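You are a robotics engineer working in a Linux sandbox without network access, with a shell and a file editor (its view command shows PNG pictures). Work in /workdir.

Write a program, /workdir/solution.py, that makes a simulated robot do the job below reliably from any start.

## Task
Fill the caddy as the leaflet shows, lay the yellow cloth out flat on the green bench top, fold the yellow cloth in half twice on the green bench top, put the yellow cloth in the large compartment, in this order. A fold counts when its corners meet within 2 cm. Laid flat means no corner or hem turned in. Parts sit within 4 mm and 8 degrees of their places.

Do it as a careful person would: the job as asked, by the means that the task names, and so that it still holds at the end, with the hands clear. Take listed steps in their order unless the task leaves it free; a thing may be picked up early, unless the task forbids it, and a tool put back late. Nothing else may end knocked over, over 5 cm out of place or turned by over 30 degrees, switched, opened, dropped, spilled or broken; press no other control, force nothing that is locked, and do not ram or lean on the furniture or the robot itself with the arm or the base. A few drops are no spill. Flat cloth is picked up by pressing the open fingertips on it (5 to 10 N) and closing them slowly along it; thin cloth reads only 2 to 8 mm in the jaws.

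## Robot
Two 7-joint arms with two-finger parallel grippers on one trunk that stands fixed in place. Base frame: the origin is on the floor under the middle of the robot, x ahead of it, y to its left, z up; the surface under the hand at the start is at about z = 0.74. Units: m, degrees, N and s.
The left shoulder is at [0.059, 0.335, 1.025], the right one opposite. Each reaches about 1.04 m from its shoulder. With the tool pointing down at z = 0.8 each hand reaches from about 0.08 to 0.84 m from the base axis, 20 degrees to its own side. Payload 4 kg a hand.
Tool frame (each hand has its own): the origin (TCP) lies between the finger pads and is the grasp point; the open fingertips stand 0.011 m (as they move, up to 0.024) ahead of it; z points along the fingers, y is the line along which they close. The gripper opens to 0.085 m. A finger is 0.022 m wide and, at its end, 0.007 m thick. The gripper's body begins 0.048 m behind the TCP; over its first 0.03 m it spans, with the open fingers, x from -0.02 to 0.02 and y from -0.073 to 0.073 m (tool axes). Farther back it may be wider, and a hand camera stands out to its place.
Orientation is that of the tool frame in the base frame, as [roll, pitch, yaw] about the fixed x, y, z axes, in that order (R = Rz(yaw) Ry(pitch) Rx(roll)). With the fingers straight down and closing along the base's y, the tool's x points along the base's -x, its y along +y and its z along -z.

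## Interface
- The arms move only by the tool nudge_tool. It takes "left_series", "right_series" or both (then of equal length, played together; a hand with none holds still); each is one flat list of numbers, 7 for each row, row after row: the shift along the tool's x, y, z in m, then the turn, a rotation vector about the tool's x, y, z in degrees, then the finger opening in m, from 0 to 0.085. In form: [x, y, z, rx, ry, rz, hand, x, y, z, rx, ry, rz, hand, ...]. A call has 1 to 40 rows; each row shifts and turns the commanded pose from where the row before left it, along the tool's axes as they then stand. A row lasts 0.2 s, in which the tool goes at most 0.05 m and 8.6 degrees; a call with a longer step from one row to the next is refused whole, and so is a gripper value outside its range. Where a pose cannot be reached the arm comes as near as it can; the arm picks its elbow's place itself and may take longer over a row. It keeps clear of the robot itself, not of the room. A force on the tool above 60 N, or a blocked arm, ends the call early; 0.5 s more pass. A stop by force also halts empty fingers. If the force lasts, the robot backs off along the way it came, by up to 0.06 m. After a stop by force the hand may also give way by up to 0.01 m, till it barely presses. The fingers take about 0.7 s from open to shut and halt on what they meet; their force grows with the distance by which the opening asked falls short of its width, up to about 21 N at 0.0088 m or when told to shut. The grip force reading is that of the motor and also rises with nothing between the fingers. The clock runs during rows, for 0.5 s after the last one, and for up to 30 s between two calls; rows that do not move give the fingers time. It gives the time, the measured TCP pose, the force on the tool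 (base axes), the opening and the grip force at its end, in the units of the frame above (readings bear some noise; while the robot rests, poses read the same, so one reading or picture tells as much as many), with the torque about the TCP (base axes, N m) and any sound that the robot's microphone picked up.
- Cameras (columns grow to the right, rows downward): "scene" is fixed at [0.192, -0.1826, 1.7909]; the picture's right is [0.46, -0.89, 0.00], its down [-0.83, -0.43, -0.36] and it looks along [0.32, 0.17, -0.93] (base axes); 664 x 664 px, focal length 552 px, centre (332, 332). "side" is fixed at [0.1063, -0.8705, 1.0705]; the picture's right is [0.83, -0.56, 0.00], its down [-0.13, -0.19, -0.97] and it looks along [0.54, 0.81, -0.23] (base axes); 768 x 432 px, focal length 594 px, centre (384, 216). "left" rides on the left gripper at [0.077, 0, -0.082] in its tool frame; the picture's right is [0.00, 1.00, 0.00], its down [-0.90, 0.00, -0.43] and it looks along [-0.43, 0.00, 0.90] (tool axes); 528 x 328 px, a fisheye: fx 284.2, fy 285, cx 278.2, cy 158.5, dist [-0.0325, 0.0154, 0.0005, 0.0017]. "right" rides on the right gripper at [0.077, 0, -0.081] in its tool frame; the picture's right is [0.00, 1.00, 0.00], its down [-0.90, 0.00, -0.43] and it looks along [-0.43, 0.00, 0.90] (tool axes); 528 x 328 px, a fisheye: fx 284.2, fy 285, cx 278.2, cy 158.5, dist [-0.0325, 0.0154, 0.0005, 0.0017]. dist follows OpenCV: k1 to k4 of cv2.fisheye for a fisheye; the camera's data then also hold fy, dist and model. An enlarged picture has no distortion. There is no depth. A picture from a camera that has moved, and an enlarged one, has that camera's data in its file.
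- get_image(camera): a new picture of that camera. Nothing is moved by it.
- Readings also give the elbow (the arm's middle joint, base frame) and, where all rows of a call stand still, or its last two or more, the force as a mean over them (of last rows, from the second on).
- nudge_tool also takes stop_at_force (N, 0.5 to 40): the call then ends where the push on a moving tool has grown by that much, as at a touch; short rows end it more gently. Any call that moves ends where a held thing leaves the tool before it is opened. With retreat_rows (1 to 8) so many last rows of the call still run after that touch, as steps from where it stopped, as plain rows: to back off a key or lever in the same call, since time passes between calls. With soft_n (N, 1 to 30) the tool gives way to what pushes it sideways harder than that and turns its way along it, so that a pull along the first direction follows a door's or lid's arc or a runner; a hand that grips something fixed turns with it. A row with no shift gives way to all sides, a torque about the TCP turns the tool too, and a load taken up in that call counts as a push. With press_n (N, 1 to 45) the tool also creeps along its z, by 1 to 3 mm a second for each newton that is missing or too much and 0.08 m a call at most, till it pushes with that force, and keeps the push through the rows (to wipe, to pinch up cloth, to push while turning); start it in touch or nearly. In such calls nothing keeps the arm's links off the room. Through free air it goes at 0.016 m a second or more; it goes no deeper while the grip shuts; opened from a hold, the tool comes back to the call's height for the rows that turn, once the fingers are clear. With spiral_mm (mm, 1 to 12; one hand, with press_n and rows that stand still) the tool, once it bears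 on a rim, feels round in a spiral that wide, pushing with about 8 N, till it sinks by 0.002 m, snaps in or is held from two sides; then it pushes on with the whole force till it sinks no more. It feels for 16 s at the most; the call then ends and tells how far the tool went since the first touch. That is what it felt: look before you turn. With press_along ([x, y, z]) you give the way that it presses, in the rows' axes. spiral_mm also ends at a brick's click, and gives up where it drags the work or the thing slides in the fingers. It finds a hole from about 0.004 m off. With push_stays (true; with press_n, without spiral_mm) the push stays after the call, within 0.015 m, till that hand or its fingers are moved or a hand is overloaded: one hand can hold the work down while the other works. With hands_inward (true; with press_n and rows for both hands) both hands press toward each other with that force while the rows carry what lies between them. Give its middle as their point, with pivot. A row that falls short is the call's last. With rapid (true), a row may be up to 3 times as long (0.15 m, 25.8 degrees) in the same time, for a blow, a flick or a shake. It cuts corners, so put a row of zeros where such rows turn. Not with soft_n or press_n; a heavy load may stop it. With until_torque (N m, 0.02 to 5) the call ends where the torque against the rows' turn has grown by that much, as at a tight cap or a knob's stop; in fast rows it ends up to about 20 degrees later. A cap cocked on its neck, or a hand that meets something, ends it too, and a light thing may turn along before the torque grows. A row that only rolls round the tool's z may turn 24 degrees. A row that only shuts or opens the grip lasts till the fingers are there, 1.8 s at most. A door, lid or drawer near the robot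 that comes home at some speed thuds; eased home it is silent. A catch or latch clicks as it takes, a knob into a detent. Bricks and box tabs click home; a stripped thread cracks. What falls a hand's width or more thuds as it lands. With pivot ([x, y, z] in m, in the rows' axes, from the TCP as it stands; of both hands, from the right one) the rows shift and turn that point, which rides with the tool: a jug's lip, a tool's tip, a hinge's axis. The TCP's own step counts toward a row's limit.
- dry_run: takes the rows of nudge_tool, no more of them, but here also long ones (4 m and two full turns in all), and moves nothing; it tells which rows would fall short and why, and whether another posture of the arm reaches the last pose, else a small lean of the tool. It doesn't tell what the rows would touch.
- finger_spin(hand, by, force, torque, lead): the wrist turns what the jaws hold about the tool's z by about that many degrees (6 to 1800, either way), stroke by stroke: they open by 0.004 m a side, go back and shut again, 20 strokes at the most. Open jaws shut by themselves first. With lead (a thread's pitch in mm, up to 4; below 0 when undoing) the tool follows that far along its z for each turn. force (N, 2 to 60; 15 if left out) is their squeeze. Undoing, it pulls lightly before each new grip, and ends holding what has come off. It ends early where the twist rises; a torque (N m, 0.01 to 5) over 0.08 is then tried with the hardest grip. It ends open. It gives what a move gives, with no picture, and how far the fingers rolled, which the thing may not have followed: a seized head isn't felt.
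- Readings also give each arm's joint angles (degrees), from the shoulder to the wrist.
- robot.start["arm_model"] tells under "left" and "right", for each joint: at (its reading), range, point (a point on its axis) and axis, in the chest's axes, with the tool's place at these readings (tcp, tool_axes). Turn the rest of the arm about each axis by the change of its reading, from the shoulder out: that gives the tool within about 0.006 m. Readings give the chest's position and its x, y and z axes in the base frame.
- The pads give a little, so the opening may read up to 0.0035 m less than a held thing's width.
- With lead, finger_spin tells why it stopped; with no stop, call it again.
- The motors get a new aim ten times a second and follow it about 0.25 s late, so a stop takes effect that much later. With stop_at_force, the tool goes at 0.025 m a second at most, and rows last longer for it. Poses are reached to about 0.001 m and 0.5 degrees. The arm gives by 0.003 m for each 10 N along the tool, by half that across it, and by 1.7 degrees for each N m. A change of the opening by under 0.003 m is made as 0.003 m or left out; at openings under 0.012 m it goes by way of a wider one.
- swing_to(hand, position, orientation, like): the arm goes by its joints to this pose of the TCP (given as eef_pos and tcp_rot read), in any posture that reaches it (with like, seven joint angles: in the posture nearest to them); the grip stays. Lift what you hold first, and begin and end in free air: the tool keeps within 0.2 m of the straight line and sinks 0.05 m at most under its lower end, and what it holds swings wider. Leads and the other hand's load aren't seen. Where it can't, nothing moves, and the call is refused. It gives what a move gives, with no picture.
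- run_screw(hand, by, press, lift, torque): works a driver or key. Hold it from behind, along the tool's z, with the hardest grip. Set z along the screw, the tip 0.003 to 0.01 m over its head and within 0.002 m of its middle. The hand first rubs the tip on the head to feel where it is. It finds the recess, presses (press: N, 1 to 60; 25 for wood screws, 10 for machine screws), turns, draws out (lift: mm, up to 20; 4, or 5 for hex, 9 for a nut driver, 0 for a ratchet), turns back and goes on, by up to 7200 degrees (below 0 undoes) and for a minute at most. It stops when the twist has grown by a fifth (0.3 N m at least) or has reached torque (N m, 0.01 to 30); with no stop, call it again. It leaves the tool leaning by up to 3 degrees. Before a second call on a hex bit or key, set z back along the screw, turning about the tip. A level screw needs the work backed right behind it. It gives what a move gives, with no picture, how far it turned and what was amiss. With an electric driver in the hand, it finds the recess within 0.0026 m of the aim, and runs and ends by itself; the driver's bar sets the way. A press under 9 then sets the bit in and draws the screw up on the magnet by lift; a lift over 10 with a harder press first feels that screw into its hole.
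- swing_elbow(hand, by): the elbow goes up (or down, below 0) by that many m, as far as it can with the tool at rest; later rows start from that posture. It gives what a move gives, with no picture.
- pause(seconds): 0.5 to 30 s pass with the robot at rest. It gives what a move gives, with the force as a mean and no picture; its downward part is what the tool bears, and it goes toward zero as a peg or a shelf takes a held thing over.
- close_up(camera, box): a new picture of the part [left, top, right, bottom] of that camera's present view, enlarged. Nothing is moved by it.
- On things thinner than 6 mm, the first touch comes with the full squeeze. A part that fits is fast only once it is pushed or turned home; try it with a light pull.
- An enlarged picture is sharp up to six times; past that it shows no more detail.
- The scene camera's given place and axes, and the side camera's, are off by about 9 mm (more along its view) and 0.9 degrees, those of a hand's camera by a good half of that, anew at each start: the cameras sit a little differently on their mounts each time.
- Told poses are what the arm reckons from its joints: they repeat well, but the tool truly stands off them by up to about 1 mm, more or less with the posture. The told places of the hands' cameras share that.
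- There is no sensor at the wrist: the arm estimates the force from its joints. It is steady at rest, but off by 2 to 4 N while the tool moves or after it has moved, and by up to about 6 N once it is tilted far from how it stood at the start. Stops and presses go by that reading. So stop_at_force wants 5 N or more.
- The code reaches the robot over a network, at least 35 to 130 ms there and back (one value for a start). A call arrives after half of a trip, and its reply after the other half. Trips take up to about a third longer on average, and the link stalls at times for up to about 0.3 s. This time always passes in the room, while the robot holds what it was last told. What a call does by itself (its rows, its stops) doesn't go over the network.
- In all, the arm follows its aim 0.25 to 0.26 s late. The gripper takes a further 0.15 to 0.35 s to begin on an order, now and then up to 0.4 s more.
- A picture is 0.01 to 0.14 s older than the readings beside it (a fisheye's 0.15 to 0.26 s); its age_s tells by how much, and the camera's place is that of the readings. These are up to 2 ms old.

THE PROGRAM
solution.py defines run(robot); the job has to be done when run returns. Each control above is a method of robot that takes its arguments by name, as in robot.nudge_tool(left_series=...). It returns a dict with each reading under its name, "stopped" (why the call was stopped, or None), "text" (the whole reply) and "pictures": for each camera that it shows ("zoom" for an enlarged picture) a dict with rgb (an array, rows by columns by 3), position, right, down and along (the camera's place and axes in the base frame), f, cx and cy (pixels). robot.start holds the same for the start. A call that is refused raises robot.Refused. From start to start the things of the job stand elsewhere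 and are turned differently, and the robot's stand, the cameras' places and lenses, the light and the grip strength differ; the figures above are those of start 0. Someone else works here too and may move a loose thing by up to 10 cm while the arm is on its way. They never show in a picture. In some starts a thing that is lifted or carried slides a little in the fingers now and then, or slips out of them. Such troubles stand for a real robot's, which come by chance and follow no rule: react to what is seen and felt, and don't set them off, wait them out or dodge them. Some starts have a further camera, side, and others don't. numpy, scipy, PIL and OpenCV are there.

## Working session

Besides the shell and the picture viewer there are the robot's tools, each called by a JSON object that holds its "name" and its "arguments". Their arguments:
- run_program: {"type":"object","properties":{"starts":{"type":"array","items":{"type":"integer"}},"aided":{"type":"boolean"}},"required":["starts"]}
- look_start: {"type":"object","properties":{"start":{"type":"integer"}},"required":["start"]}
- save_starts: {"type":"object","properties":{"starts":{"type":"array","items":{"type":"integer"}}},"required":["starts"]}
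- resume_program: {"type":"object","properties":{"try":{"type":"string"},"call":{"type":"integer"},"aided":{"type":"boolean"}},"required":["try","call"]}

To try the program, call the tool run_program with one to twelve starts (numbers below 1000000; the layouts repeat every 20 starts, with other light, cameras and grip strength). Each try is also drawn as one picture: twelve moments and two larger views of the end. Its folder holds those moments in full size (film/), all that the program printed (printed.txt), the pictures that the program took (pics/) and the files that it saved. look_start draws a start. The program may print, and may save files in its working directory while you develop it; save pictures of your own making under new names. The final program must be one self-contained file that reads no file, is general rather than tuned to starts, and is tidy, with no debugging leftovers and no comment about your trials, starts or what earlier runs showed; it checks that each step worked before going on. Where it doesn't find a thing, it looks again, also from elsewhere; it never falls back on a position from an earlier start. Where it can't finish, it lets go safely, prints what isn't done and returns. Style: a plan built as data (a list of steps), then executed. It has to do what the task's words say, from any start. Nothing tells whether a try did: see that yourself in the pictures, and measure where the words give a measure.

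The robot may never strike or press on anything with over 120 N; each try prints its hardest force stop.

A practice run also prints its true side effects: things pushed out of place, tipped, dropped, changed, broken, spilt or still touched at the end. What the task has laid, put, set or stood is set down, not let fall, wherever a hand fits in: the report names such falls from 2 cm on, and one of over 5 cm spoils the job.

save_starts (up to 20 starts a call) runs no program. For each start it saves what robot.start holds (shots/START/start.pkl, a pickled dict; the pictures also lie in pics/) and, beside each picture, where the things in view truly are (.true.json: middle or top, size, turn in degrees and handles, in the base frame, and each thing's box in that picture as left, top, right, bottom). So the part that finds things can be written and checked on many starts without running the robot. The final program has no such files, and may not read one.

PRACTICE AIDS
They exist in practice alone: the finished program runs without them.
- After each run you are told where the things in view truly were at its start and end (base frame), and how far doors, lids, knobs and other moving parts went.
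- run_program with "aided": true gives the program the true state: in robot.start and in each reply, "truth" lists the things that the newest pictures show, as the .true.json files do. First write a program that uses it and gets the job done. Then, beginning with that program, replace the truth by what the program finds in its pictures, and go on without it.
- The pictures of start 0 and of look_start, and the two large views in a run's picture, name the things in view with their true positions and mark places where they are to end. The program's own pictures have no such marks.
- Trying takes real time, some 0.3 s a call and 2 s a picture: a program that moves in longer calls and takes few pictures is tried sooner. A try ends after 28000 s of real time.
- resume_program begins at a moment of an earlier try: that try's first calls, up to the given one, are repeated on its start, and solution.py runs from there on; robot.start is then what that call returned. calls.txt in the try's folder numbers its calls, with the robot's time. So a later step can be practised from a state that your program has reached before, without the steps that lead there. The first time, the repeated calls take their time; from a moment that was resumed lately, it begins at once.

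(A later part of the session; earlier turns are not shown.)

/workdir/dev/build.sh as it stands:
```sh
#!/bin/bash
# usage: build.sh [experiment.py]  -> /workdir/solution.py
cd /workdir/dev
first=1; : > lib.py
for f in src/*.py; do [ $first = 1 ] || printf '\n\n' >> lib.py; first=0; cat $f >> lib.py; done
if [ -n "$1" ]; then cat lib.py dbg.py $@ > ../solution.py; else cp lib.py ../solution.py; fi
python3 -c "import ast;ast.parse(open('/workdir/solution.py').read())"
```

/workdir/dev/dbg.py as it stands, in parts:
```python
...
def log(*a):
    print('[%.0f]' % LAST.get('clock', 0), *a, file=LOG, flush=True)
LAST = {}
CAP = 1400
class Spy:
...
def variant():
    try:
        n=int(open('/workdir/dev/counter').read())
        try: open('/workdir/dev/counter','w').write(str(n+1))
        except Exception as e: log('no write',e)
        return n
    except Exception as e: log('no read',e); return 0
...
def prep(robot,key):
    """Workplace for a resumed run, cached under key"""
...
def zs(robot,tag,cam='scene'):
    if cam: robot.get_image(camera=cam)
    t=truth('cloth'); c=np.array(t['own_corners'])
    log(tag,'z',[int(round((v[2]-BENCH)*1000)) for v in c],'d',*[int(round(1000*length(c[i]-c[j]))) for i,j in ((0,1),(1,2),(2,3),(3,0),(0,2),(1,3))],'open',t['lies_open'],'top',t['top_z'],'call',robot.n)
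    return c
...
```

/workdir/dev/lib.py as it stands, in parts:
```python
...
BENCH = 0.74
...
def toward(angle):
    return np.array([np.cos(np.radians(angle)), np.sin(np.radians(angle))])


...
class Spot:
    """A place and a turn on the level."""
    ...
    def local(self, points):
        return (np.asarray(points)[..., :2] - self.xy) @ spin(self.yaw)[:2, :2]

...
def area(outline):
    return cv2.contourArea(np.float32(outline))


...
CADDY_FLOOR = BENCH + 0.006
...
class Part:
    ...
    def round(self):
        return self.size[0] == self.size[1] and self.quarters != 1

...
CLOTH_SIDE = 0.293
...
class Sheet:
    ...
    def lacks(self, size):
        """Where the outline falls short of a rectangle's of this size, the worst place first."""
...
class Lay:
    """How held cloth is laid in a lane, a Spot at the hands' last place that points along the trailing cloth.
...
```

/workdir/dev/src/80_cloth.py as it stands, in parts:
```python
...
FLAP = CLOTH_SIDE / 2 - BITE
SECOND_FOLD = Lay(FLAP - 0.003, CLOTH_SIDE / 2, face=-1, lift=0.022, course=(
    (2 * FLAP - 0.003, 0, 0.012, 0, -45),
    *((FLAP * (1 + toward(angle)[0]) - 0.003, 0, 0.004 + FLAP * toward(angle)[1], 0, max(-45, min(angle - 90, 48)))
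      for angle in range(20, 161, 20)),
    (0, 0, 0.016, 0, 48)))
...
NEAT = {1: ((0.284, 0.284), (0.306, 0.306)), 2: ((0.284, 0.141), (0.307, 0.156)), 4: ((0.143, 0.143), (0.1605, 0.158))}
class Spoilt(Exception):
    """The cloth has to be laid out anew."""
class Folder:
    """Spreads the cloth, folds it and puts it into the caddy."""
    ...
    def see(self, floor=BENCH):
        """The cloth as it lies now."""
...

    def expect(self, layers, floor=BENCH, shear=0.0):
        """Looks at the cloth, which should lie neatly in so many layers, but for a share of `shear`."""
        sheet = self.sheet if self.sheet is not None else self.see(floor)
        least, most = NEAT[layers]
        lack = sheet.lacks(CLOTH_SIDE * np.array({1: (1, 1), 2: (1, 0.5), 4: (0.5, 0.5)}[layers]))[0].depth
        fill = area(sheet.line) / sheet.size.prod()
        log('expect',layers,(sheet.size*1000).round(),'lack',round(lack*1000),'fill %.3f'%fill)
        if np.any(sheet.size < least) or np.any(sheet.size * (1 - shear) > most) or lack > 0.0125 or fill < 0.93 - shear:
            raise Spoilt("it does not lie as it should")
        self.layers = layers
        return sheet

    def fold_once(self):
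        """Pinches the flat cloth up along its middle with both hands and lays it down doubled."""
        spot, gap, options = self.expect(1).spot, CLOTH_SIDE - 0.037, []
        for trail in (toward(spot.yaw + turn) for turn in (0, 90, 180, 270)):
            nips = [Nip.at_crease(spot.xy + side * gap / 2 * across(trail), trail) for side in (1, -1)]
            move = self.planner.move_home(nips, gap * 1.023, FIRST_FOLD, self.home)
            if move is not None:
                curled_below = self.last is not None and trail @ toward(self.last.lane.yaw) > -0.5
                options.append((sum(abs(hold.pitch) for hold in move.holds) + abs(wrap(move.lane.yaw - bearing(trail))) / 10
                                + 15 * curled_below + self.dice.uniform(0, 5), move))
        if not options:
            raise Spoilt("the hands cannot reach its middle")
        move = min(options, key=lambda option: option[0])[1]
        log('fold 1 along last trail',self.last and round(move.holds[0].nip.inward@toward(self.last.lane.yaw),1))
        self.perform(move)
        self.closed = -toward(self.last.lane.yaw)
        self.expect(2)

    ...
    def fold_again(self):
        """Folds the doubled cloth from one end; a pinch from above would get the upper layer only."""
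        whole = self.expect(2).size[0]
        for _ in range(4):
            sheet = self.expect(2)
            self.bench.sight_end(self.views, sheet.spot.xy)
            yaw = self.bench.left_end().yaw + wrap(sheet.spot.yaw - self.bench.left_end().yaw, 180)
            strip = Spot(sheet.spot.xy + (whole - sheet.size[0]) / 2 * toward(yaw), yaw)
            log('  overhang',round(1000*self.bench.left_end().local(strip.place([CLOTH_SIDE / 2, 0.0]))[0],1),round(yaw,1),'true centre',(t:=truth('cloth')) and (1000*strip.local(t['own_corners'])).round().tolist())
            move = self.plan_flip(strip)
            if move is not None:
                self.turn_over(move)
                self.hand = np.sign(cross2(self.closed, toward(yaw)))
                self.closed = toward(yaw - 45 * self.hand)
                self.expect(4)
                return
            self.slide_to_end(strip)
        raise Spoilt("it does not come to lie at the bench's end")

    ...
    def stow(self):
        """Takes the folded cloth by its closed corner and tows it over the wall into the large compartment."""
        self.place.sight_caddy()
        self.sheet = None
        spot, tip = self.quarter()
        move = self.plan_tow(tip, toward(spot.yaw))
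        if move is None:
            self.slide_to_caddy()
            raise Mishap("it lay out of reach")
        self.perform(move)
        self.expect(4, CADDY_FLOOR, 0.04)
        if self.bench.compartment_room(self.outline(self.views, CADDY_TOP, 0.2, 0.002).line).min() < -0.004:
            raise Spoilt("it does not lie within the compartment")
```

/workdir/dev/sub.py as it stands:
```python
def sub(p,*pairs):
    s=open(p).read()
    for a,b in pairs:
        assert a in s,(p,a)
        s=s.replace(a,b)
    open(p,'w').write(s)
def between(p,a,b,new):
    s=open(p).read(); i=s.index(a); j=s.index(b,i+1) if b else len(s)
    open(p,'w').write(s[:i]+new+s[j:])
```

{"name": "resume_program", "arguments": {"try": "117_start46", "call": 231, "aided": true}}

```text
start 46: the program ran to its end; ended at 615 s after 51 calls; force stops 0; side effects: none; picture: runs/141_start46/film.png
truly, at the start (base frame, m): wooden caddy middle [0.641, -0.393, 0.755], turned -4.0 degrees; divider middle [0.452, 0.17, 0.758], turned -109.0 degrees; cream shoe brush middle [0.583, 0.347, 0.759], turned -99.0 degrees; black shoe brush middle [0.701, -0.064, 0.759], turned -90.0 degrees; round dauber middle [0.623, 0.014, 0.758], turned 81.0 degrees; red wax tin middle [0.419, 0.379, 0.752], turned 139.0 degrees; yellow cloth middle [0.674, 0.166, 0.763], its own corners [[0.662, 0.178, 0.741], [0.679, 0.072, 0.742], [0.612, 0.201, 0.741], [0.651, 0.269, 0.742]], 19% lying open; green bench top top [0.68, -0.1, 0.74], turned -90.0 degrees; large compartment top [0.646, -0.334, 0.746], turned -4.0 degrees
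truly, at the end (base frame, m): wooden caddy middle [0.642, -0.396, 0.755], turned -4.0 degrees; divider middle [0.639, -0.448, 0.764], turned 176.0 degrees; cream shoe brush middle [0.607, -0.482, 0.765], turned 176.0 degrees; black shoe brush middle [0.603, -0.535, 0.765], turned 176.0 degrees; round dauber middle [0.703, -0.489, 0.764], turned 50.0 degrees; red wax tin middle [0.7, -0.542, 0.758], turned 33.0 degrees; yellow cloth middle [0.649, -0.33, 0.75], its own corners [[0.586, -0.254, 0.758], [0.594, -0.261, 0.764], [0.59, -0.249, 0.747], [0.589, -0.251, 0.752]], 26% lying open; green bench top top [0.68, -0.1, 0.74], turned -90.0 degrees; large compartment top [0.646, -0.337, 0.746], turned -4.0 degrees
```

```bash
cd /workdir/dev; cat ../runs/141_start46/log.txt; sed -i 's/^CAP = 1400/CAP = 1500/' dbg.py; ./build.sh empty.py
```

```text
[491] STEP fold the cloth in half again 0
[496] SEE 0 cover 0.51 size [300. 150.] lacks [144, 144, 144, 42]  | open 0.5 top 0.751 d 3 292 10 295 294 293
[496] expect 2 [300. 150.] lack 0 fill 0.983
[496] expect 2 [300. 150.] lack 0 fill 0.983
[496]   end shift 0.5 109 err -0.5
[496]   overhang -386.5 90.2 true centre [[148.0, 73.0], [146.0, 73.0], [-146.0, 72.0], [-147.0, 69.0]]
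[496] slide left 1 0 [0.4395 0.0165] [0.4375 0.429 ] 0
[500]   astray 0
[512] SEE 1 cover 0.48 size [286. 150.] lacks [146, 145, 144, 46]  | open 0.48 top 0.75 d 3 285 10 287 285 286
[512] expect 2 [286. 150.] lack 12 fill 0.971
[512]   end shift 0.5 34 err 0.0
[512]   overhang 25.0 90.0 true centre [[139.0, 74.0], [138.0, 71.0], [-146.0, 72.0], [-147.0, 69.0]]
[512] flip -1 0 [0.4397 0.304 ] 90
[516]   astray 0
[521]   under [-1.57 -1.13 -0.74]
[525]   lifted [] [0.0027]
[533]   laid 0.0023 [-0.94  0.28  0.55]
[549] SEE 2 cover 0.26 size [156. 152.] lacks [203, 151, 145, 144]  | open 0.26 top 0.757 d 11 16 4 9 12 12
[549] expect 4 [156. 152.] lack 2 fill 0.959
[549] STEP slide the 0
[549] expect 4 [156. 152.] lack 2 fill 0.959
[549] slide left -1 0 [0.4383 0.3509] [ 0.45 -0.1 ] -100
[554]   astray 0
[564] STEP put the cloth 0
[574] caddy ([0.6, -1.6], -0.17)
[578] SEE 3 cover 0.26 size [153. 151.] lacks [207, 155, 150, 144]  | open 0.27 top 0.757 d 12 16 3 9 12 14
[578] expect 4 [153. 151.] lack 3 fill 0.971
[578] move [('right', 1, 0, [0.488, -0.161])] 0.0 [ 0.6981 -0.3966] 491 face 1
[582]   astray 0
[590]   gathered [0.0047] [0.0027]
[591]   lifted [] [0.0027]
[601]   laid [0.0027] [-1.  3.  2.]
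[611] SEE 4 cover 0.27 size [157. 153.] lacks [209, 155, 152, 142]  | open 0.26 top 0.764 d 12 21 5 7 13 16
[611] expect 4 [157. 153.] lack 5 fill 0.960
[614] FINAL z [18, 24, 7, 12] d 12 21 5 7 13 16 open 0.26 top 0.764 call 51
```

```bash
cd /workdir/dev; python3 - <<'E'
from sub import *
between('src/80_cloth.py','    def expect(self, layers','    def fold_once','''    def expect(self, layers, floor=BENCH, slack=0.0):
        """Looks at the cloth, which should lie neatly in so many layers, give or take some slack."""
        sheet = self.sheet if self.sheet is not None else self.see(floor)
        least, most = NEAT[layers]
        lack = sheet.lacks(CLOTH_SIDE * np.array({1: (1, 1), 2: (1, 0.5), 4: (0.5, 0.5)}[layers]))[0].depth
        fill = area(sheet.line) / sheet.size.prod()
        log('expect',layers,(sheet.size*1000).round(),'lack',round(lack*1000),'fill %.3f'%fill)
        if max(*(least - sheet.size), *(sheet.size - most), lack - 0.0125, (0.93 - fill) * CLOTH_SIDE / 2) > slack:
            raise Spoilt("it does not lie as it should")
        self.layers = layers
        return sheet

''')
sub('src/80_cloth.py',('''            sheet = self.expect(2)
            self.bench.sight_end''','''            sheet = self.expect(2, slack=0.012)
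            self.bench.sight_end'''),('whole = self.expect(2).size[0]','whole = max(self.expect(2, slack=0.012).size[0], CLOTH_SIDE + 0.003)'),
('self.expect(4, CADDY_FLOOR, 0.04)','self.expect(4, CADDY_FLOOR, 0.006)'))
E
cat > e44.py <<'E'
def second(h,roll,short,lift):
    angles=[a for a in range(20,161,20) if a<=90 or 0.004+FLAP*toward(a)[1]>h+0.012]
    return Lay(FLAP-short,CLOTH_SIDE/2,face=-1,lift=lift,course=((2*FLAP-short,0,0.012,0,-45),
      *((FLAP*(1+toward(a)[0])-short,0,0.004+FLAP*toward(a)[1],0,max(-45,min(a-90,roll))) for a in angles),(0,0,h,0,roll)))
PLANS=[(0.034,62,0.004,0.018),(0.05,66,0.009,0.018),(0.024,58,0.0,0.014)]
@exp
def run(robot):
    global SECOND_FOLD
    k=variant(); SECOND_FOLD=second(*PLANS[k]); log(PLANS[k])
    place=prep(robot,'46'); F=Folder(place)
    F.where=Spot(np.array([0.44,0.017]),90.0); F.layers=2; F.closed=np.array([1.0,0])
    rel=F.release
    def release(m):
        zs(robot,'down'); robot.get_image(camera='left'); rel(m); robot.get_image(camera='left'); c=zs(robot,'released'); log((1000*m.lane.local(c)).round().tolist())
    F.release=release
    log('STEP fold the cloth in half again',0); F.fold_again()
E
echo 0 > counter; ./build.sh e44.py
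```

```text
(no output)
```

{"name": "resume_program", "arguments": {"try": "117_start46", "call": 231, "aided": true}}

```text
start 46: the program ran to its end; ended at 550 s after 29 calls; force stops 0; side effects: none; picture: runs/142_start46/film.png
truly, at the start (base frame, m): wooden caddy middle [0.641, -0.393, 0.755], turned -4.0 degrees; divider middle [0.452, 0.17, 0.758], turned -109.0 degrees; cream shoe brush middle [0.583, 0.347, 0.759], turned -99.0 degrees; black shoe brush middle [0.701, -0.064, 0.759], turned -90.0 degrees; round dauber middle [0.623, 0.014, 0.758], turned 81.0 degrees; red wax tin middle [0.419, 0.379, 0.752], turned 139.0 degrees; yellow cloth middle [0.674, 0.166, 0.763], its own corners [[0.662, 0.178, 0.741], [0.679, 0.072, 0.742], [0.612, 0.201, 0.741], [0.651, 0.269, 0.742]], 19% lying open; green bench top top [0.68, -0.1, 0.74], turned -90.0 degrees; large compartment top [0.646, -0.334, 0.746], turned -4.0 degrees
truly, at the end (base frame, m): wooden caddy middle [0.642, -0.396, 0.755], turned -4.0 degrees; divider middle [0.639, -0.448, 0.764], turned 176.0 degrees; cream shoe brush middle [0.607, -0.482, 0.765], turned 176.0 degrees; black shoe brush middle [0.603, -0.535, 0.765], turned 176.0 degrees; round dauber middle [0.703, -0.489, 0.764], turned 50.0 degrees; red wax tin middle [0.7, -0.542, 0.758], turned 33.0 degrees; yellow cloth middle [0.437, 0.351, 0.745], its own corners [[0.377, 0.276, 0.749], [0.376, 0.287, 0.755], [0.368, 0.283, 0.741], [0.37, 0.282, 0.747]], 25% lying open; green bench top top [0.68, -0.1, 0.74], turned -90.0 degrees; large compartment top [0.646, -0.337, 0.746], turned -4.0 degrees
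```

{"name": "resume_program", "arguments": {"try": "117_start46", "call": 231, "aided": true}}

```text
start 46: the program ran to its end; ended at 550 s after 29 calls; force stops 0; side effects: none; picture: runs/143_start46/film.png
truly, at the start (base frame, m): wooden caddy middle [0.641, -0.393, 0.755], turned -4.0 degrees; divider middle [0.452, 0.17, 0.758], turned -109.0 degrees; cream shoe brush middle [0.583, 0.347, 0.759], turned -99.0 degrees; black shoe brush middle [0.701, -0.064, 0.759], turned -90.0 degrees; round dauber middle [0.623, 0.014, 0.758], turned 81.0 degrees; red wax tin middle [0.419, 0.379, 0.752], turned 139.0 degrees; yellow cloth middle [0.674, 0.166, 0.763], its own corners [[0.662, 0.178, 0.741], [0.679, 0.072, 0.742], [0.612, 0.201, 0.741], [0.651, 0.269, 0.742]], 19% lying open; green bench top top [0.68, -0.1, 0.74], turned -90.0 degrees; large compartment top [0.646, -0.334, 0.746], turned -4.0 degrees
truly, at the end (base frame, m): wooden caddy middle [0.642, -0.396, 0.755], turned -4.0 degrees; divider middle [0.639, -0.448, 0.764], turned 176.0 degrees; cream shoe brush middle [0.607, -0.482, 0.765], turned 176.0 degrees; black shoe brush middle [0.603, -0.535, 0.765], turned 176.0 degrees; round dauber middle [0.703, -0.489, 0.764], turned 50.0 degrees; red wax tin middle [0.7, -0.542, 0.758], turned 33.0 degrees; yellow cloth middle [0.437, 0.352, 0.745], its own corners [[0.384, 0.277, 0.75], [0.381, 0.288, 0.756], [0.368, 0.283, 0.741], [0.371, 0.282, 0.748]], 25% lying open; green bench top top [0.68, -0.1, 0.74], turned -90.0 degrees; large compartment top [0.646, -0.337, 0.746], turned -4.0 degrees
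```

{"name": "resume_program", "arguments": {"try": "117_start46", "call": 231, "aided": true}}

```text
start 46: the program ran to its end; ended at 550 s after 28 calls; force stops 0; side effects: none; picture: runs/144_start46/film.png
truly, at the start (base frame, m): wooden caddy middle [0.641, -0.393, 0.755], turned -4.0 degrees; divider middle [0.452, 0.17, 0.758], turned -109.0 degrees; cream shoe brush middle [0.583, 0.347, 0.759], turned -99.0 degrees; black shoe brush middle [0.701, -0.064, 0.759], turned -90.0 degrees; round dauber middle [0.623, 0.014, 0.758], turned 81.0 degrees; red wax tin middle [0.419, 0.379, 0.752], turned 139.0 degrees; yellow cloth middle [0.674, 0.166, 0.763], its own corners [[0.662, 0.178, 0.741], [0.679, 0.072, 0.742], [0.612, 0.201, 0.741], [0.651, 0.269, 0.742]], 19% lying open; green bench top top [0.68, -0.1, 0.74], turned -90.0 degrees; large compartment top [0.646, -0.334, 0.746], turned -4.0 degrees
truly, at the end (base frame, m): wooden caddy middle [0.642, -0.396, 0.755], turned -4.0 degrees; divider middle [0.639, -0.448, 0.764], turned 176.0 degrees; cream shoe brush middle [0.607, -0.482, 0.765], turned 176.0 degrees; black shoe brush middle [0.603, -0.535, 0.765], turned 176.0 degrees; round dauber middle [0.703, -0.489, 0.764], turned 50.0 degrees; red wax tin middle [0.7, -0.542, 0.758], turned 33.0 degrees; yellow cloth middle [0.436, 0.352, 0.744], its own corners [[0.372, 0.277, 0.749], [0.372, 0.287, 0.755], [0.368, 0.284, 0.741], [0.369, 0.283, 0.745]], 25% lying open; green bench top top [0.68, -0.1, 0.74], turned -90.0 degrees; large compartment top [0.646, -0.337, 0.746], turned -4.0 degrees
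```

```bash
cd /workdir; for r in 142 143 144; do grep -v "expect\|astray\|shift" runs/${r}_start46/log.txt; done
```

```text
[491] (0.034, 62, 0.004, 0.018)
[491] STEP fold the cloth in half again 0
[496] SEE 0 cover 0.52 size [301. 150.] lacks [144, 144, 144, 42]  | open 0.5 top 0.751 d 3 292 10 295 294 293
[496]   overhang -386.0 90.2 true centre [[147.0, 73.0], [145.0, 73.0], [-147.0, 72.0], [-148.0, 69.0]]
[496] slide left 1 0 [0.4395 0.017 ] [0.4375 0.429 ] 0
[509]   ! 8 nudge_tool stopped in row 2 (left hand): the held thing left the tool; the commanded pose is now the measured one {}
[512] SEE 1 cover 0.49 size [289. 150.] lacks [145, 144, 144, 46]  | open 0.49 top 0.751 d 3 286 10 289 287 288
[512]   overhang 23.8 90.0 true centre [[141.0, 73.0], [140.0, 71.0], [-146.0, 72.0], [-147.0, 69.0]]
[512] flip -1 0 [0.4395 0.3038] 90
[522]   under [-0.98 -1.7  -0.6 ]
[526]   lifted [] [0.0023]
[533]   laid 0.0023 [-0.63  0.82  0.53]
[533] down z [15, 22, 1, 7] d 13 22 7 10 17 16 open 0.25 top 0.788 call 19
[539] released z [9, 15, 1, 7] d 13 17 6 9 14 11 open 0.25 top 0.767 call 25
[539] [[-28.0, 63.0], [-17.0, 64.0], [-21.0, 72.0], [-22.0, 70.0]]
[550] SEE 2 cover 0.26 size [158. 149.] lacks [210, 156, 149, 144]  | open 0.25 top 0.767 d 13 17 6 9 14 11
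[491] (0.05, 66, 0.009, 0.018)
[491] STEP fold the cloth in half again 0
[496] SEE 0 cover 0.52 size [301. 150.] lacks [144, 144, 144, 42]  | open 0.5 top 0.751 d 3 292 10 295 294 293
[496]   overhang -386.0 90.2 true centre [[147.0, 73.0], [145.0, 73.0], [-147.0, 72.0], [-148.0, 69.0]]
[496] slide left 1 0 [0.4395 0.017 ] [0.4375 0.429 ] 0
[508]   ! 8 nudge_tool stopped in row 2 (left hand): the held thing left the tool; the commanded pose is now the measured one {}
[512] SEE 1 cover 0.49 size [288. 150.] lacks [146, 145, 144, 46]  | open 0.49 top 0.75 d 3 287 10 290 288 289
[512]   overhang 24.2 90.2 true centre [[141.0, 73.0], [140.0, 70.0], [-147.0, 72.0], [-148.0, 69.0]]
[512] flip -1 0 [0.4399 0.3092] 90
[522]   under [-0.79 -0.8  -1.33]
[526]   lifted [] [0.0023]
[533]   laid 0.0023 [-0.53  0.92  0.69]
[533] down z [21, 24, 1, 9] d 10 27 9 16 24 20 open 0.24 top 0.801 call 19
[539] released z [10, 16, 1, 8] d 13 20 8 14 19 14 open 0.25 top 0.773 call 25
[539] [[-32.0, 56.0], [-21.0, 59.0], [-26.0, 72.0], [-27.0, 69.0]]
[550] SEE 2 cover 0.26 size [157. 149.] lacks [206, 152, 151, 147]  | open 0.25 top 0.773 d 13 20 8 14 19 14
[491] (0.024, 58, 0.0, 0.014)
[491] STEP fold the cloth in half again 0
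[496] SEE 0 cover 0.52 size [301. 150.] lacks [144, 143, 144, 41]  | open 0.5 top 0.751 d 3 292 10 295 294 293
[496]   overhang -386.0 90.2 true centre [[147.0, 73.0], [145.0, 73.0], [-147.0, 72.0], [-148.0, 69.0]]
[496] slide left 1 0 [0.4395 0.017 ] [0.4375 0.429 ] 0
[512] SEE 1 cover 0.49 size [289. 150.] lacks [76, 74, 72, 73]  | open 0.49 top 0.75 d 3 286 10 289 287 288
[512]   overhang 23.8 90.0 true centre [[141.0, 74.0], [140.0, 71.0], [-146.0, 72.0], [-147.0, 69.0]]
[512] flip -1 0 [0.4395 0.2998] 90
[522]   under [-1.57 -1.26 -0.13]
[525]   lifted [] [0.0023]
[533]   laid 0.0023 [-0.72  0.94  0.48]
[533] down z [16, 20, 1, 7] d 10 20 6 10 16 14 open 0.25 top 0.776 call 18
[538] released z [9, 15, 1, 5] d 12 15 4 8 11 11 open 0.25 top 0.758 call 24
[538] [[-23.0, 68.0], [-13.0, 68.0], [-16.0, 72.0], [-17.0, 71.0]]
[550] SEE 2 cover 0.26 size [156. 150.] lacks [207, 156, 148, 144]  | open 0.25 top 0.758 d 12 15 4 8 11 11
```

```bash
cd /workdir/dev; python3 - <<'E'
from sub import *
between('src/80_cloth.py','SECOND_FOLD = Lay','SLIDE = Lay','''SECOND_FOLD = Lay(FLAP, CLOTH_SIDE / 2, face=-1, lift=0.014, course=(
    (2 * FLAP, 0, 0.012, 0, -45),
    *((FLAP * (1 + toward(angle)[0]), 0, 0.004 + FLAP * toward(angle)[1], 0, max(-45, min(angle - 90, 58)))
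      for angle in range(20, 161, 20)),
    (0, 0, 0.024, 0, 58)))
''')
E
./build.sh empty.py; (python3 t_flip.py 0 1 2 3 4 5 6 7 8 9 > /tmp/a.txt 2>&1 &  python3 t_flip.py 10 11 12 13 14 15 16 17 18 19 > /tmp/b.txt 2>&1; wait); cat /tmp/a.txt /tmp/b.txt | cut -c1-60; cat empty.py
```

```text
0 goal [0.44 0.43] slide f1 p0 flip f-1 p0 t0.3 | berth [0.6
1 goal [0.43 0.52] slide f1 p0 flip f-1 p0 t0.3 | berth [0.4
2 goal [0.43 0.53] slide f1 p0 flip f-1 p0 t0.3 | berth [0.3
3 goal [0.43 0.53] slide f1 p0 flip f-1 p0 t0.3 | berth [0.4
4 goal [0.43 0.53] slide f1 p0 flip f-1 p0 t0.3 | berth [0.4
5 goal [0.42 0.38] slide f1 p0 flip f-1 p0 t0.3 | berth [ 0.
6 goal [0.44 0.43] slide f1 p0 flip f-1 p0 t0.5 | berth [ 0.
7 goal [0.44 0.58] slide f1 p0 flip f-1 p10 t0.3 | berth [0.
8 goal [0.43 0.53] slide f1 p0 flip f-1 p0 t0.3 | berth [0.4
9 goal [0.42 0.53] slide f1 p0 flip f-1 p0 t0.4 | berth [0.4
10 goal [0.44 0.58] slide f1 p0 flip f-1 p10 t0.4 | berth [ 
11 goal [0.42 0.43] slide f1 p0 flip f-1 p0 t0.4 | berth [ 0
12 goal [0.47 0.58] slide f1 p0 flip f-1 p10 t0.2 | berth [0
13 goal [0.43 0.48] slide f1 p0 flip f-1 p0 t0.3 | berth [0.
14 goal [0.44 0.53] slide f1 p0 flip f-1 p0 t0.3 | berth [0.
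15 goal [0.47 0.43] slide f1 p0 flip f-1 p0 t0.3 | berth [ 0
16 goal [0.43 0.53] slide f1 p0 flip f-1 p0 t0.3 | berth [0.
17 goal [0.43 0.53] slide f1 p0 flip f-1 p0 t0.3 | berth [0.
18 goal [0.44 0.43] slide f1 p0 flip f-1 p0 t0.4 | berth [ 0
19 goal [0.43 0.48] slide f1 p0 flip f-1 p0 t0.3 | berth [0.
```

{"name": "run_program", "arguments": {"starts": [148,149,150,151,152,153,154,155,156,157,158,159], "aided": true}}

```text
start 148: the program ran to its end; ended at 1505 s after 557 calls; force stops 0; side effects: none; picture: runs/145_start148/film.png
truly, at the start (base frame, m): wooden caddy middle [0.454, -0.221, 0.755], turned -34.0 degrees; divider middle [0.306, 0.201, 0.758], turned -70.0 degrees; cream shoe brush middle [0.483, 0.067, 0.759], turned -59.0 degrees; black shoe brush middle [0.39, 0.103, 0.759], turned 93.0 degrees; round dauber middle [0.381, 0.452, 0.758], turned 146.0 degrees; red wax tin middle [0.56, 0.465, 0.752], turned -69.0 degrees; yellow cloth middle [0.538, 0.288, 0.759], its own corners [[0.518, 0.305, 0.741], [0.527, 0.179, 0.743], [0.654, 0.353, 0.749], [0.537, 0.409, 0.742]], 24% lying open; green bench top top [0.53, 0.0, 0.74], turned -90.0 degrees; large compartment top [0.486, -0.172, 0.746], turned -34.0 degrees; shoe care set leaflet middle [0.759, 0.0, 0.873], turned -90.0 degrees
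truly, at the end (base frame, m): wooden caddy middle [0.457, -0.215, 0.755], turned -34.0 degrees; divider middle [0.429, -0.258, 0.764], turned -34.0 degrees; cream shoe brush middle [0.384, -0.272, 0.765], turned -33.0 degrees; black shoe brush middle [0.355, -0.315, 0.765], turned 146.0 degrees; round dauber middle [0.464, -0.326, 0.764], turned 115.0 degrees; red wax tin middle [0.437, -0.368, 0.758], turned -108.0 degrees; yellow cloth middle [0.377, 0.367, 0.748], its own corners [[0.32, 0.549, 0.746], [0.497, 0.355, 0.741], [0.252, 0.277, 0.741], [0.362, 0.377, 0.757]], 45% lying open; green bench top top [0.53, 0.0, 0.74], turned -90.0 degrees; large compartment top [0.49, -0.166, 0.746], turned -34.0 degrees
fold the cloth in half: the arms stand awkwardly
fold the cloth in half again: it does not lie as it should
fold the cloth in half again: it does not lie as it should

start 149: the program ran to its end; ended at 969 s after 403 calls; force stops 0; side effects: none; picture: runs/145_start149/film.png
truly, at the start (base frame, m): wooden caddy middle [0.527, -0.234, 0.755], turned 147.0 degrees; divider middle [0.389, 0.277, 0.758], turned -109.0 degrees; cream shoe brush middle [0.551, 0.116, 0.759], turned 174.0 degrees; black shoe brush middle [0.48, 0.384, 0.759], turned -89.0 degrees; round dauber middle [0.349, 0.03, 0.758], turned 6.0 degrees; red wax tin middle [0.516, 0.484, 0.752], turned 22.0 degrees; yellow cloth middle [0.638, 0.288, 0.759], its own corners [[0.618, 0.305, 0.741], [0.627, 0.179, 0.743], [0.753, 0.353, 0.749], [0.637, 0.41, 0.742]], 24% lying open; green bench top top [0.63, 0.0, 0.74], turned -90.0 degrees; large compartment top [0.495, -0.284, 0.746], turned 147.0 degrees; shoe care set leaflet middle [0.86, 0.053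, 0.873], turned -92.0 degrees
truly, at the end (base frame, m): wooden caddy middle [0.524, -0.239, 0.755], turned 147.0 degrees; divider middle [0.552, -0.196, 0.764], turned 147.0 degrees; cream shoe brush middle [0.598, -0.183, 0.765], turned 147.0 degrees; black shoe brush middle [0.625, -0.139, 0.765], turned 147.0 degrees; round dauber middle [0.516, -0.127, 0.764], turned -25.0 degrees; red wax tin middle [0.543, -0.086, 0.758], turned -42.0 degrees; yellow cloth middle [0.47, -0.289, 0.75], its own corners [[0.432, -0.21, 0.769], [0.424, -0.202, 0.751], [0.427, -0.2, 0.752], [0.431, -0.199, 0.752]], 27% lying open; green bench top top [0.63, 0.0, 0.74], turned -90.0 degrees; large compartment top [0.492, -0.289, 0.746], turned 147.0 degrees

start 150: the program ran to its end; ended at 1197 s after 505 calls; force stops 0; side effects: none; picture: runs/145_start150/film.png
truly, at the start (base frame, m): wooden caddy middle [0.669, -0.366, 0.755], turned 106.0 degrees; divider middle [0.5, 0.29, 0.758], turned -91.0 degrees; cream shoe brush middle [0.653, 0.084, 0.759], turned -56.0 degrees; black shoe brush middle [0.427, 0.089, 0.759], turned 68.0 degrees; round dauber middle [0.449, 0.325, 0.758], turned -161.0 degrees; red wax tin middle [0.375, 0.386, 0.752], turned -176.0 degrees; yellow cloth middle [0.633, 0.39, 0.76], its own corners [[0.624, 0.398, 0.741], [0.639, 0.264, 0.742], [0.581, 0.394, 0.755], [0.59, 0.495, 0.741]], 23% lying open; green bench top top [0.68, 0.05, 0.74], turned -90.0 degrees; large compartment top [0.612, -0.382, 0.746], turned 106.0 degrees; shoe care set leaflet middle [0.86, 0.042, 0.873], turned -102.0 degrees
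truly, at the end (base frame, m): wooden caddy middle [0.661, -0.368, 0.755], turned 106.0 degrees; divider middle [0.711, -0.354, 0.764], turned -74.0 degrees; cream shoe brush middle [0.755, -0.373, 0.765], turned 106.0 degrees; black shoe brush middle [0.804, -0.36, 0.765], turned 106.0 degrees; round dauber middle [0.729, -0.278, 0.764], turned -127.0 degrees; red wax tin middle [0.779, -0.264, 0.758], turned 115.0 degrees; yellow cloth middle [0.606, -0.383, 0.75], its own corners [[0.524, -0.325, 0.749], [0.544, -0.341, 0.779], [0.551, -0.323, 0.752], [0.526, -0.327, 0.75]], 26% lying open; green bench top top [0.68, 0.05, 0.74], turned -90.0 degrees; large compartment top [0.604, -0.384, 0.746], turned 106.0 degrees
dauber: it slipped out of the fingers
fold the cloth in half again: it does not lie as it should
put the cloth in the large compartment: the fingers did not get hold of it

start 151: the program ran to its end; ended at 997 s after 392 calls; force stops 0; side effects: none; picture: runs/145_start151/film.png
truly, at the start (base frame, m): wooden caddy middle [0.471, -0.528, 0.755], turned 65.0 degrees; divider middle [0.266, 0.101, 0.758], turned -99.0 degrees; cream shoe brush middle [0.426, -0.169, 0.759], turned -79.0 degrees; black shoe brush middle [0.305, -0.064, 0.759], turned -12.0 degrees; round dauber middle [0.44, 0.214, 0.758], turned 63.0 degrees; red wax tin middle [0.48, 0.025, 0.752], turned -126.0 degrees; yellow cloth middle [0.55, 0.234, 0.76], its own corners [[0.534, 0.249, 0.741], [0.546, 0.14, 0.742], [0.53, 0.33, 0.76], [0.524, 0.332, 0.741]], 19% lying open; green bench top top [0.53, -0.1, 0.74], turned -90.0 degrees; large compartment top [0.417, -0.503, 0.746], turned 65.0 degrees; shoe care set leaflet middle [0.723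, -0.061, 0.873], turned -99.0 degrees
truly, at the end (base frame, m): wooden caddy middle [0.467, -0.527, 0.755], turned 65.0 degrees; divider middle [0.514, -0.548, 0.764], turned -115.0 degrees; cream shoe brush middle [0.536, -0.591, 0.765], turned -115.0 degrees; black shoe brush middle [0.581, -0.614, 0.765], turned -115.0 degrees; round dauber middle [0.576, -0.503, 0.764], turned -27.0 degrees; red wax tin middle [0.624, -0.523, 0.758], turned 176.0 degrees; yellow cloth middle [0.438, -0.489, 0.75], its own corners [[0.429, -0.392, 0.756], [0.409, -0.409, 0.749], [0.428, -0.399, 0.762], [0.43, -0.392, 0.754]], 26% lying open; green bench top top [0.53, -0.1, 0.74], turned -90.0 degrees; large compartment top [0.413, -0.502, 0.746], turned 65.0 degrees
black brush: it is not where it was
cloth: the fingers did not get hold of it
cloth: the fingers did not get hold of it

start 152: the program ran to its end; ended at 1501 s after 566 calls; force stops 0; side effects: polish cloth is still touched; picture: runs/145_start152/film.png
truly, at the start (base frame, m): wooden caddy middle [0.668, -0.27, 0.755], turned 169.0 degrees; divider middle [0.517, 0.287, 0.758], turned -96.0 degrees; cream shoe brush middle [0.58, 0.045, 0.759], turned -135.0 degrees; black shoe brush middle [0.55, 0.532, 0.759], turned -50.0 degrees; round dauber middle [0.637, 0.413, 0.758], turned -78.0 degrees; red wax tin middle [0.641, 0.341, 0.752], turned -168.0 degrees; yellow cloth middle [0.738, 0.338, 0.759], its own corners [[0.718, 0.355, 0.741], [0.727, 0.229, 0.743], [0.853, 0.403, 0.749], [0.737, 0.46, 0.742]], 24% lying open; green bench top top [0.73, 0.05, 0.74], turned -90.0 degrees; large compartment top [0.657, -0.328, 0.746], turned 169.0 degrees
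truly, at the end (base frame, m): wooden caddy middle [0.669, -0.269, 0.755], turned 169.0 degrees; divider middle [0.68, -0.218, 0.764], turned -11.0 degrees; cream shoe brush middle [0.716, -0.189, 0.765], turned 169.0 degrees; black shoe brush middle [0.726, -0.138, 0.765], turned 169.0 degrees; round dauber middle [0.619, -0.168, 0.764], turned -125.0 degrees; red wax tin middle [0.628, -0.121, 0.758], turned 144.0 degrees; yellow cloth middle [0.57, 0.137, 0.742], its own corners [[0.428, 0.001, 0.754], [0.699, 0.008, 0.754], [0.709, 0.272, 0.755], [0.429, 0.28, 0.741]], 97% lying open; green bench top top [0.73, 0.05, 0.74], turned -90.0 degrees; large compartment top [0.658, -0.327, 0.746], turned 169.0 degrees; shoe care set leaflet middle [0.946, 0.138, 0.873], turned -95.0 degrees
cream brush: it is not where it was
cloth: the fingers did not get hold of it
cloth: it slipped out of the fingers
put the cloth in the large compartment: it does not lie as it should
cloth: the fingers did not get hold of it

start 153: the program ran to its end; ended at 1504 s after 588 calls; force stops 0; side effects: polish cloth is still touched; picture: runs/145_start153/film.png
truly, at the start (base frame, m): wooden caddy middle [0.586, -0.264, 0.755], turned -7.0 degrees; divider middle [0.403, 0.233, 0.758], turned -103.0 degrees; cream shoe brush middle [0.646, -0.016, 0.759], turned 159.0 degrees; black shoe brush middle [0.37, -0.148, 0.759], turned 100.0 degrees; round dauber middle [0.492, -0.019, 0.758], turned 41.0 degrees; red wax tin middle [0.551, 0.368, 0.752], turned 169.0 degrees; yellow cloth middle [0.638, 0.238, 0.759], its own corners [[0.618, 0.255, 0.741], [0.627, 0.129, 0.743], [0.754, 0.303, 0.749], [0.637, 0.359, 0.742]], 24% lying open; green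 bench top top [0.63, -0.05, 0.74], turned -90.0 degrees; large compartment top [0.593, -0.205, 0.746], turned -7.0 degrees; shoe care set leaflet middle [0.845, -0.011, 0.873], turned -92.0 degrees
truly, at the end (base frame, m): wooden caddy middle [0.586, -0.266, 0.755], turned -7.0 degrees; divider middle [0.58, -0.317, 0.764], turned 173.0 degrees; cream shoe brush middle [0.546, -0.35, 0.765], turned 173.0 degrees; black shoe brush middle [0.539, -0.402, 0.765], turned -7.0 degrees; round dauber middle [0.642, -0.363, 0.764], turned 1.0 degrees; red wax tin middle [0.636, -0.412, 0.758], turned 85.0 degrees; yellow cloth middle [0.545, 0.111, 0.748], its own corners [[0.476, 0.062, 0.741], [0.611, 0.034, 0.767], [0.589, 0.292, 0.742], [0.603, 0.029, 0.759]], 36% lying open; green bench top top [0.63, -0.05, 0.74], turned -90.0 degrees; large compartment top [0.593, -0.208, 0.746], turned -7.0 degrees; shoe care set leaflet middle [0.845, -0.011, 0.873], turned -92.0 degrees
black brush: it is not where it was
fold the cloth in half again: it does not lie as it should
put the cloth in the large compartment: it does not lie as it should
cloth: the fingers did not get hold of it
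cloth: it slipped out of the fingers

start 154: the program ran to its end; ended at 1150 s after 460 calls; force stops 0; side effects: none; picture: runs/145_start154/film.png
truly, at the start (base frame, m): wooden caddy middle [0.56, -0.269, 0.755], turned -118.0 degrees; divider middle [0.44, 0.359, 0.758], turned -98.0 degrees; cream shoe brush middle [0.553, 0.068, 0.759], turned 125.0 degrees; black shoe brush middle [0.518, 0.298, 0.759], turned -97.0 degrees; round dauber middle [0.484, 0.185, 0.758], turned 17.0 degrees; red wax tin middle [0.378, 0.358, 0.752], turned -162.0 degrees; yellow cloth middle [0.746, 0.346, 0.76], its own corners [[0.718, 0.352, 0.741], [0.755, 0.258, 0.742], [0.758, 0.422, 0.744], [0.704, 0.443, 0.742]], 26% lying open; green bench top top [0.68, 0.0, 0.74], turned -90.0 degrees; large compartment top [0.612, -0.297, 0.746], turned -118.0 degrees
truly, at the end (base frame, m): wooden caddy middle [0.558, -0.268, 0.755], turned -118.0 degrees; divider middle [0.512, -0.244, 0.764], turned -118.0 degrees; cream shoe brush middle [0.493, -0.201, 0.765], turned 62.0 degrees; black shoe brush middle [0.448, -0.177, 0.765], turned -118.0 degrees; round dauber middle [0.448, -0.287, 0.764], turned -11.0 degrees; red wax tin middle [0.404, -0.263, 0.758], turned -168.0 degrees; yellow cloth middle [0.608, -0.294, 0.751], its own corners [[0.584, -0.197, 0.747], [0.585, -0.201, 0.758], [0.592, -0.211, 0.751], [0.583, -0.243, 0.776]], 26% lying open; green bench top top [0.68, 0.0, 0.74], turned -90.0 degrees; large compartment top [0.61, -0.295, 0.746], turned -118.0 degrees
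red tin: it slipped out of the fingers
put the cloth in the large compartment: it does not lie as it should

start 155: the program ran to its end; ended at 1504 s after 579 calls; force stops 0; side effects: none; picture: runs/145_start155/film.png
truly, at the start (base frame, m): wooden caddy middle [0.634, -0.445, 0.755], turned -85.0 degrees; divider middle [0.412, 0.203, 0.758], turned -91.0 degrees; cream shoe brush middle [0.511, -0.099, 0.759], turned -40.0 degrees; black shoe brush middle [0.699, -0.168, 0.759], turned -29.0 degrees; round dauber middle [0.667, 0.251, 0.758], turned 39.0 degrees; red wax tin middle [0.624, 0.06, 0.752], turned -45.0 degrees; yellow cloth middle [0.699, 0.174, 0.761], its own corners [[0.69, 0.192, 0.741], [0.679, 0.078, 0.742], [0.656, 0.202, 0.768], [0.714, 0.285, 0.741]], 21% lying open; green bench top top [0.73, -0.1, 0.74], turned -90.0 degrees; large compartment top [0.693, -0.44, 0.746], turned -85.0 degrees
truly, at the end (base frame, m): wooden caddy middle [0.633, -0.446, 0.755], turned -85.0 degrees; divider middle [0.581, -0.451, 0.764], turned -85.0 degrees; cream shoe brush middle [0.542, -0.424, 0.765], turned -85.0 degrees; black shoe brush middle [0.491, -0.429, 0.765], turned -85.0 degrees; round dauber middle [0.55, -0.523, 0.764], turned -72.0 degrees; red wax tin middle [0.501, -0.526, 0.758], turned -94.0 degrees; yellow cloth middle [0.518, -0.13, 0.746], its own corners [[0.531, -0.038, 0.764], [0.539, -0.055, 0.741], [0.512, -0.037, 0.754], [0.51, -0.035, 0.741]], 26% lying open; green bench top top [0.73, -0.1, 0.74], turned -90.0 degrees; large compartment top [0.691, -0.441, 0.746], turned -85.0 degrees
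cloth: the fingers did not get hold of it
cloth: the fingers did not get hold of it
cloth: the fingers did not get hold of it
fold the cloth in half again: it does not lie as it should
cloth: it slipped out of the fingers
put the cloth in the large compartment: it does not lie as it should

start 156: the program ran to its end; ended at 884 s after 470 calls; force stops 0; side effects: none; picture: runs/145_start156/film.png
truly, at the start (base frame, m): wooden caddy middle [0.564, -0.247, 0.755], turned 14.0 degrees; divider middle [0.38, 0.322, 0.758], turned -102.0 degrees; cream shoe brush middle [0.629, 0.061, 0.759], turned -87.0 degrees; black shoe brush middle [0.383, 0.103, 0.759], turned 30.0 degrees; round dauber middle [0.471, 0.265, 0.758], turned -41.0 degrees; red wax tin middle [0.427, 0.553, 0.752], turned 56.0 degrees; yellow cloth middle [0.638, 0.288, 0.759], its own corners [[0.618, 0.305, 0.741], [0.627, 0.179, 0.743], [0.754, 0.353, 0.749], [0.637, 0.409, 0.742]], 24% lying open; green bench top top [0.63, 0.0, 0.74], turned -90.0 degrees; large compartment top [0.549, -0.19, 0.746], turned 14.0 degrees
truly, at the end (base frame, m): wooden caddy middle [0.609, -0.468, 0.755], turned 8.0 degrees; divider middle [0.617, -0.52, 0.764], turned -172.0 degrees; cream shoe brush middle [0.592, -0.562, 0.765], turned -172.0 degrees; black shoe brush middle [0.388, 0.028, 0.759], turned 43.0 degrees; round dauber middle [0.517, 0.227, 0.758], turned 54.0 degrees; red wax tin middle [0.427, 0.553, 0.752], turned 56.0 degrees; yellow cloth middle [0.638, 0.288, 0.759], its own corners [[0.618, 0.305, 0.741], [0.627, 0.179, 0.743], [0.754, 0.353, 0.749], [0.637, 0.409, 0.742]], 24% lying open; green bench top top [0.63, 0.0, 0.74], turned -90.0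 degrees; large compartment top [0.601, -0.41, 0.746], turned 8.0 degrees
black brush: it slipped out of the fingers
black brush: it slipped out of the fingers
Stopped: the black brush does not get into its place. Not done: put the black brush in its place; put the dauber in its place; put the red tin in its place; lay the cloth out flat; fold the cloth in half; fold the cloth in half again; slide the cloth toward the caddy; put the cloth in the large compartment; take the hands clear

start 157: the program ran to its end; ended at 1505 s after 551 calls; force stops 0; side effects: polish cloth is still touched; picture: runs/145_start157/film.png
truly, at the start (base frame, m): wooden caddy middle [0.475, -0.301, 0.755], turned -160.0 degrees; divider middle [0.343, 0.364, 0.758], turned -95.0 degrees; cream shoe brush middle [0.541, 0.014, 0.759], turned -104.0 degrees; black shoe brush middle [0.524, 0.171, 0.759], turned -69.0 degrees; round dauber middle [0.539, 0.319, 0.758], turned -122.0 degrees; red wax tin middle [0.375, 0.007, 0.752], turned -155.0 degrees; yellow cloth middle [0.638, 0.288, 0.759], its own corners [[0.618, 0.305, 0.741], [0.627, 0.179, 0.743], [0.754, 0.353, 0.749], [0.637, 0.409, 0.742]], 24% lying open; green bench top top [0.63, 0.0, 0.74], turned -90.0 degrees; large compartment top [0.495, -0.356, 0.746], turned -160.0 degrees; shoe care set leaflet middle [0.833, 0.082, 0.873], turned -85.0 degrees
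truly, at the end (base frame, m): wooden caddy middle [0.475, -0.299, 0.755], turned -161.0 degrees; divider middle [0.457, -0.25, 0.764], turned -161.0 degrees; cream shoe brush middle [0.475, -0.206, 0.765], turned -161.0 degrees; black shoe brush middle [0.457, -0.158, 0.765], turned -161.0 degrees; round dauber middle [0.381, -0.237, 0.764], turned -160.0 degrees; red wax tin middle [0.365, -0.191, 0.758], turned -165.0 degrees; yellow cloth middle [0.597, 0.026, 0.745], its own corners [[0.604, 0.121, 0.744], [0.609, 0.113, 0.748], [0.616, 0.113, 0.743], [0.602, 0.118, 0.754]], 26% lying open; green bench top top [0.63, 0.0, 0.74], turned -90.0 degrees; large compartment top [0.495, -0.355, 0.746], turned -161.0 degrees; shoe care set leaflet middle [0.833, 0.082, 0.873], turned -85.0 degrees
fold the cloth in half again: it does not lie as it should
cloth: the fingers did not get hold of it

start 158: the program ran to its end; ended at 1500 s after 609 calls; force stops 0; side effects: polish cloth is still touched; picture: runs/145_start158/film.png
truly, at the start (base frame, m): wooden caddy middle [0.476, -0.41, 0.755], turned 122.0 degrees; divider middle [0.351, 0.272, 0.758], turned -96.0 degrees; cream shoe brush middle [0.468, 0.098, 0.759], turned -161.0 degrees; black shoe brush middle [0.422, -0.136, 0.759], turned 139.0 degrees; round dauber middle [0.305, -0.034, 0.758], turned 10.0 degrees; red wax tin middle [0.518, 0.229, 0.752], turned -47.0 degrees; yellow cloth middle [0.607, 0.239, 0.765], its own corners [[0.599, 0.255, 0.743], [0.6, 0.15, 0.742], [0.559, 0.288, 0.741], [0.616, 0.347, 0.741]], 18% lying open; green bench top top [0.58, -0.1, 0.74], turned -90.0 degrees; large compartment top [0.426, -0.441, 0.746], turned 122.0 degrees
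truly, at the end (base frame, m): wooden caddy middle [0.471, -0.413, 0.755], turned 122.0 degrees; divider middle [0.515, -0.384, 0.764], turned 122.0 degrees; cream shoe brush middle [0.562, -0.391, 0.765], turned 122.0 degrees; black shoe brush middle [0.606, -0.363, 0.765], turned 122.0 degrees; round dauber middle [0.511, -0.309, 0.764], turned -50.0 degrees; red wax tin middle [0.554, -0.28, 0.758], turned -29.0 degrees; yellow cloth middle [0.491, 0.065, 0.75], its own corners [[0.404, -0.057, 0.741], [0.462, 0.185, 0.741], [0.413, 0.189, 0.741], [0.478, -0.091, 0.75]], 44% lying open; green bench top top [0.58, -0.1, 0.74], turned -90.0 degrees; large compartment top [0.421, -0.444, 0.746], turned 122.0 degrees; shoe care set leaflet middle [0.816, -0.102, 0.873], turned -89.0 degrees
dauber: it is not where it was
cloth: the fingers did not get hold of it
cloth: the fingers did not get hold of it
cloth: it slipped out of the fingers
cloth: the fingers did not get hold of it
put the cloth in the large compartment: the fingers did not get hold of it
put the cloth in the large compartment: the fingers did not get hold of it
put the cloth in the large compartment: it does not lie as it should

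start 159: the program ran to its end; ended at 1505 s after 564 calls; force stops 0; side effects: polish cloth is still touched; picture: runs/145_start159/film.png
truly, at the start (base frame, m): wooden caddy middle [0.541, -0.388, 0.755], turned -34.0 degrees; divider middle [0.344, 0.24, 0.758], turned -84.0 degrees; cream shoe brush middle [0.402, 0.288, 0.759], turned 81.0 degrees; black shoe brush middle [0.417, -0.073, 0.759], turned 13.0 degrees; round dauber middle [0.425, 0.09, 0.758], turned 155.0 degrees; red wax tin middle [0.477, 0.163, 0.752], turned 137.0 degrees; yellow cloth middle [0.652, 0.306, 0.761], its own corners [[0.644, 0.317, 0.741], [0.615, 0.208, 0.741], [0.618, 0.338, 0.741], [0.685, 0.41, 0.741]], 18% lying open; green bench top top [0.63, -0.05, 0.74], turned -90.0 degrees; large compartment top [0.574, -0.339, 0.746], turned -34.0 degrees
truly, at the end (base frame, m): wooden caddy middle [0.544, -0.386, 0.755], turned -33.0 degrees; divider middle [0.515, -0.429, 0.764], turned -33.0 degrees; cream shoe brush middle [0.471, -0.443, 0.765], turned -34.0 degrees; black shoe brush middle [0.443, -0.486, 0.765], turned -33.0 degrees; round dauber middle [0.552, -0.497, 0.764], turned 92.0 degrees; red wax tin middle [0.523, -0.539, 0.758], turned 96.0 degrees; yellow cloth middle [0.507, 0.044, 0.743], its own corners [[0.631, 0.193, 0.748], [0.378, 0.184, 0.746], [0.385, -0.106, 0.741], [0.631, -0.096, 0.748]], 88% lying open; green bench top top [0.63, -0.05, 0.74], turned -90.0 degrees; large compartment top [0.576, -0.337, 0.746], turned -33.0 degrees; shoe care set leaflet middle [0.858, 0.011, 0.873], turned -89.0 degrees
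put the cloth in the large compartment: the fingers did not get hold of it
put the cloth in the large compartment: the fingers did not get hold of it
put the cloth in the large compartment: it slipped out of the fingers
put the cloth in the large compartment: it does not lie as it should
```

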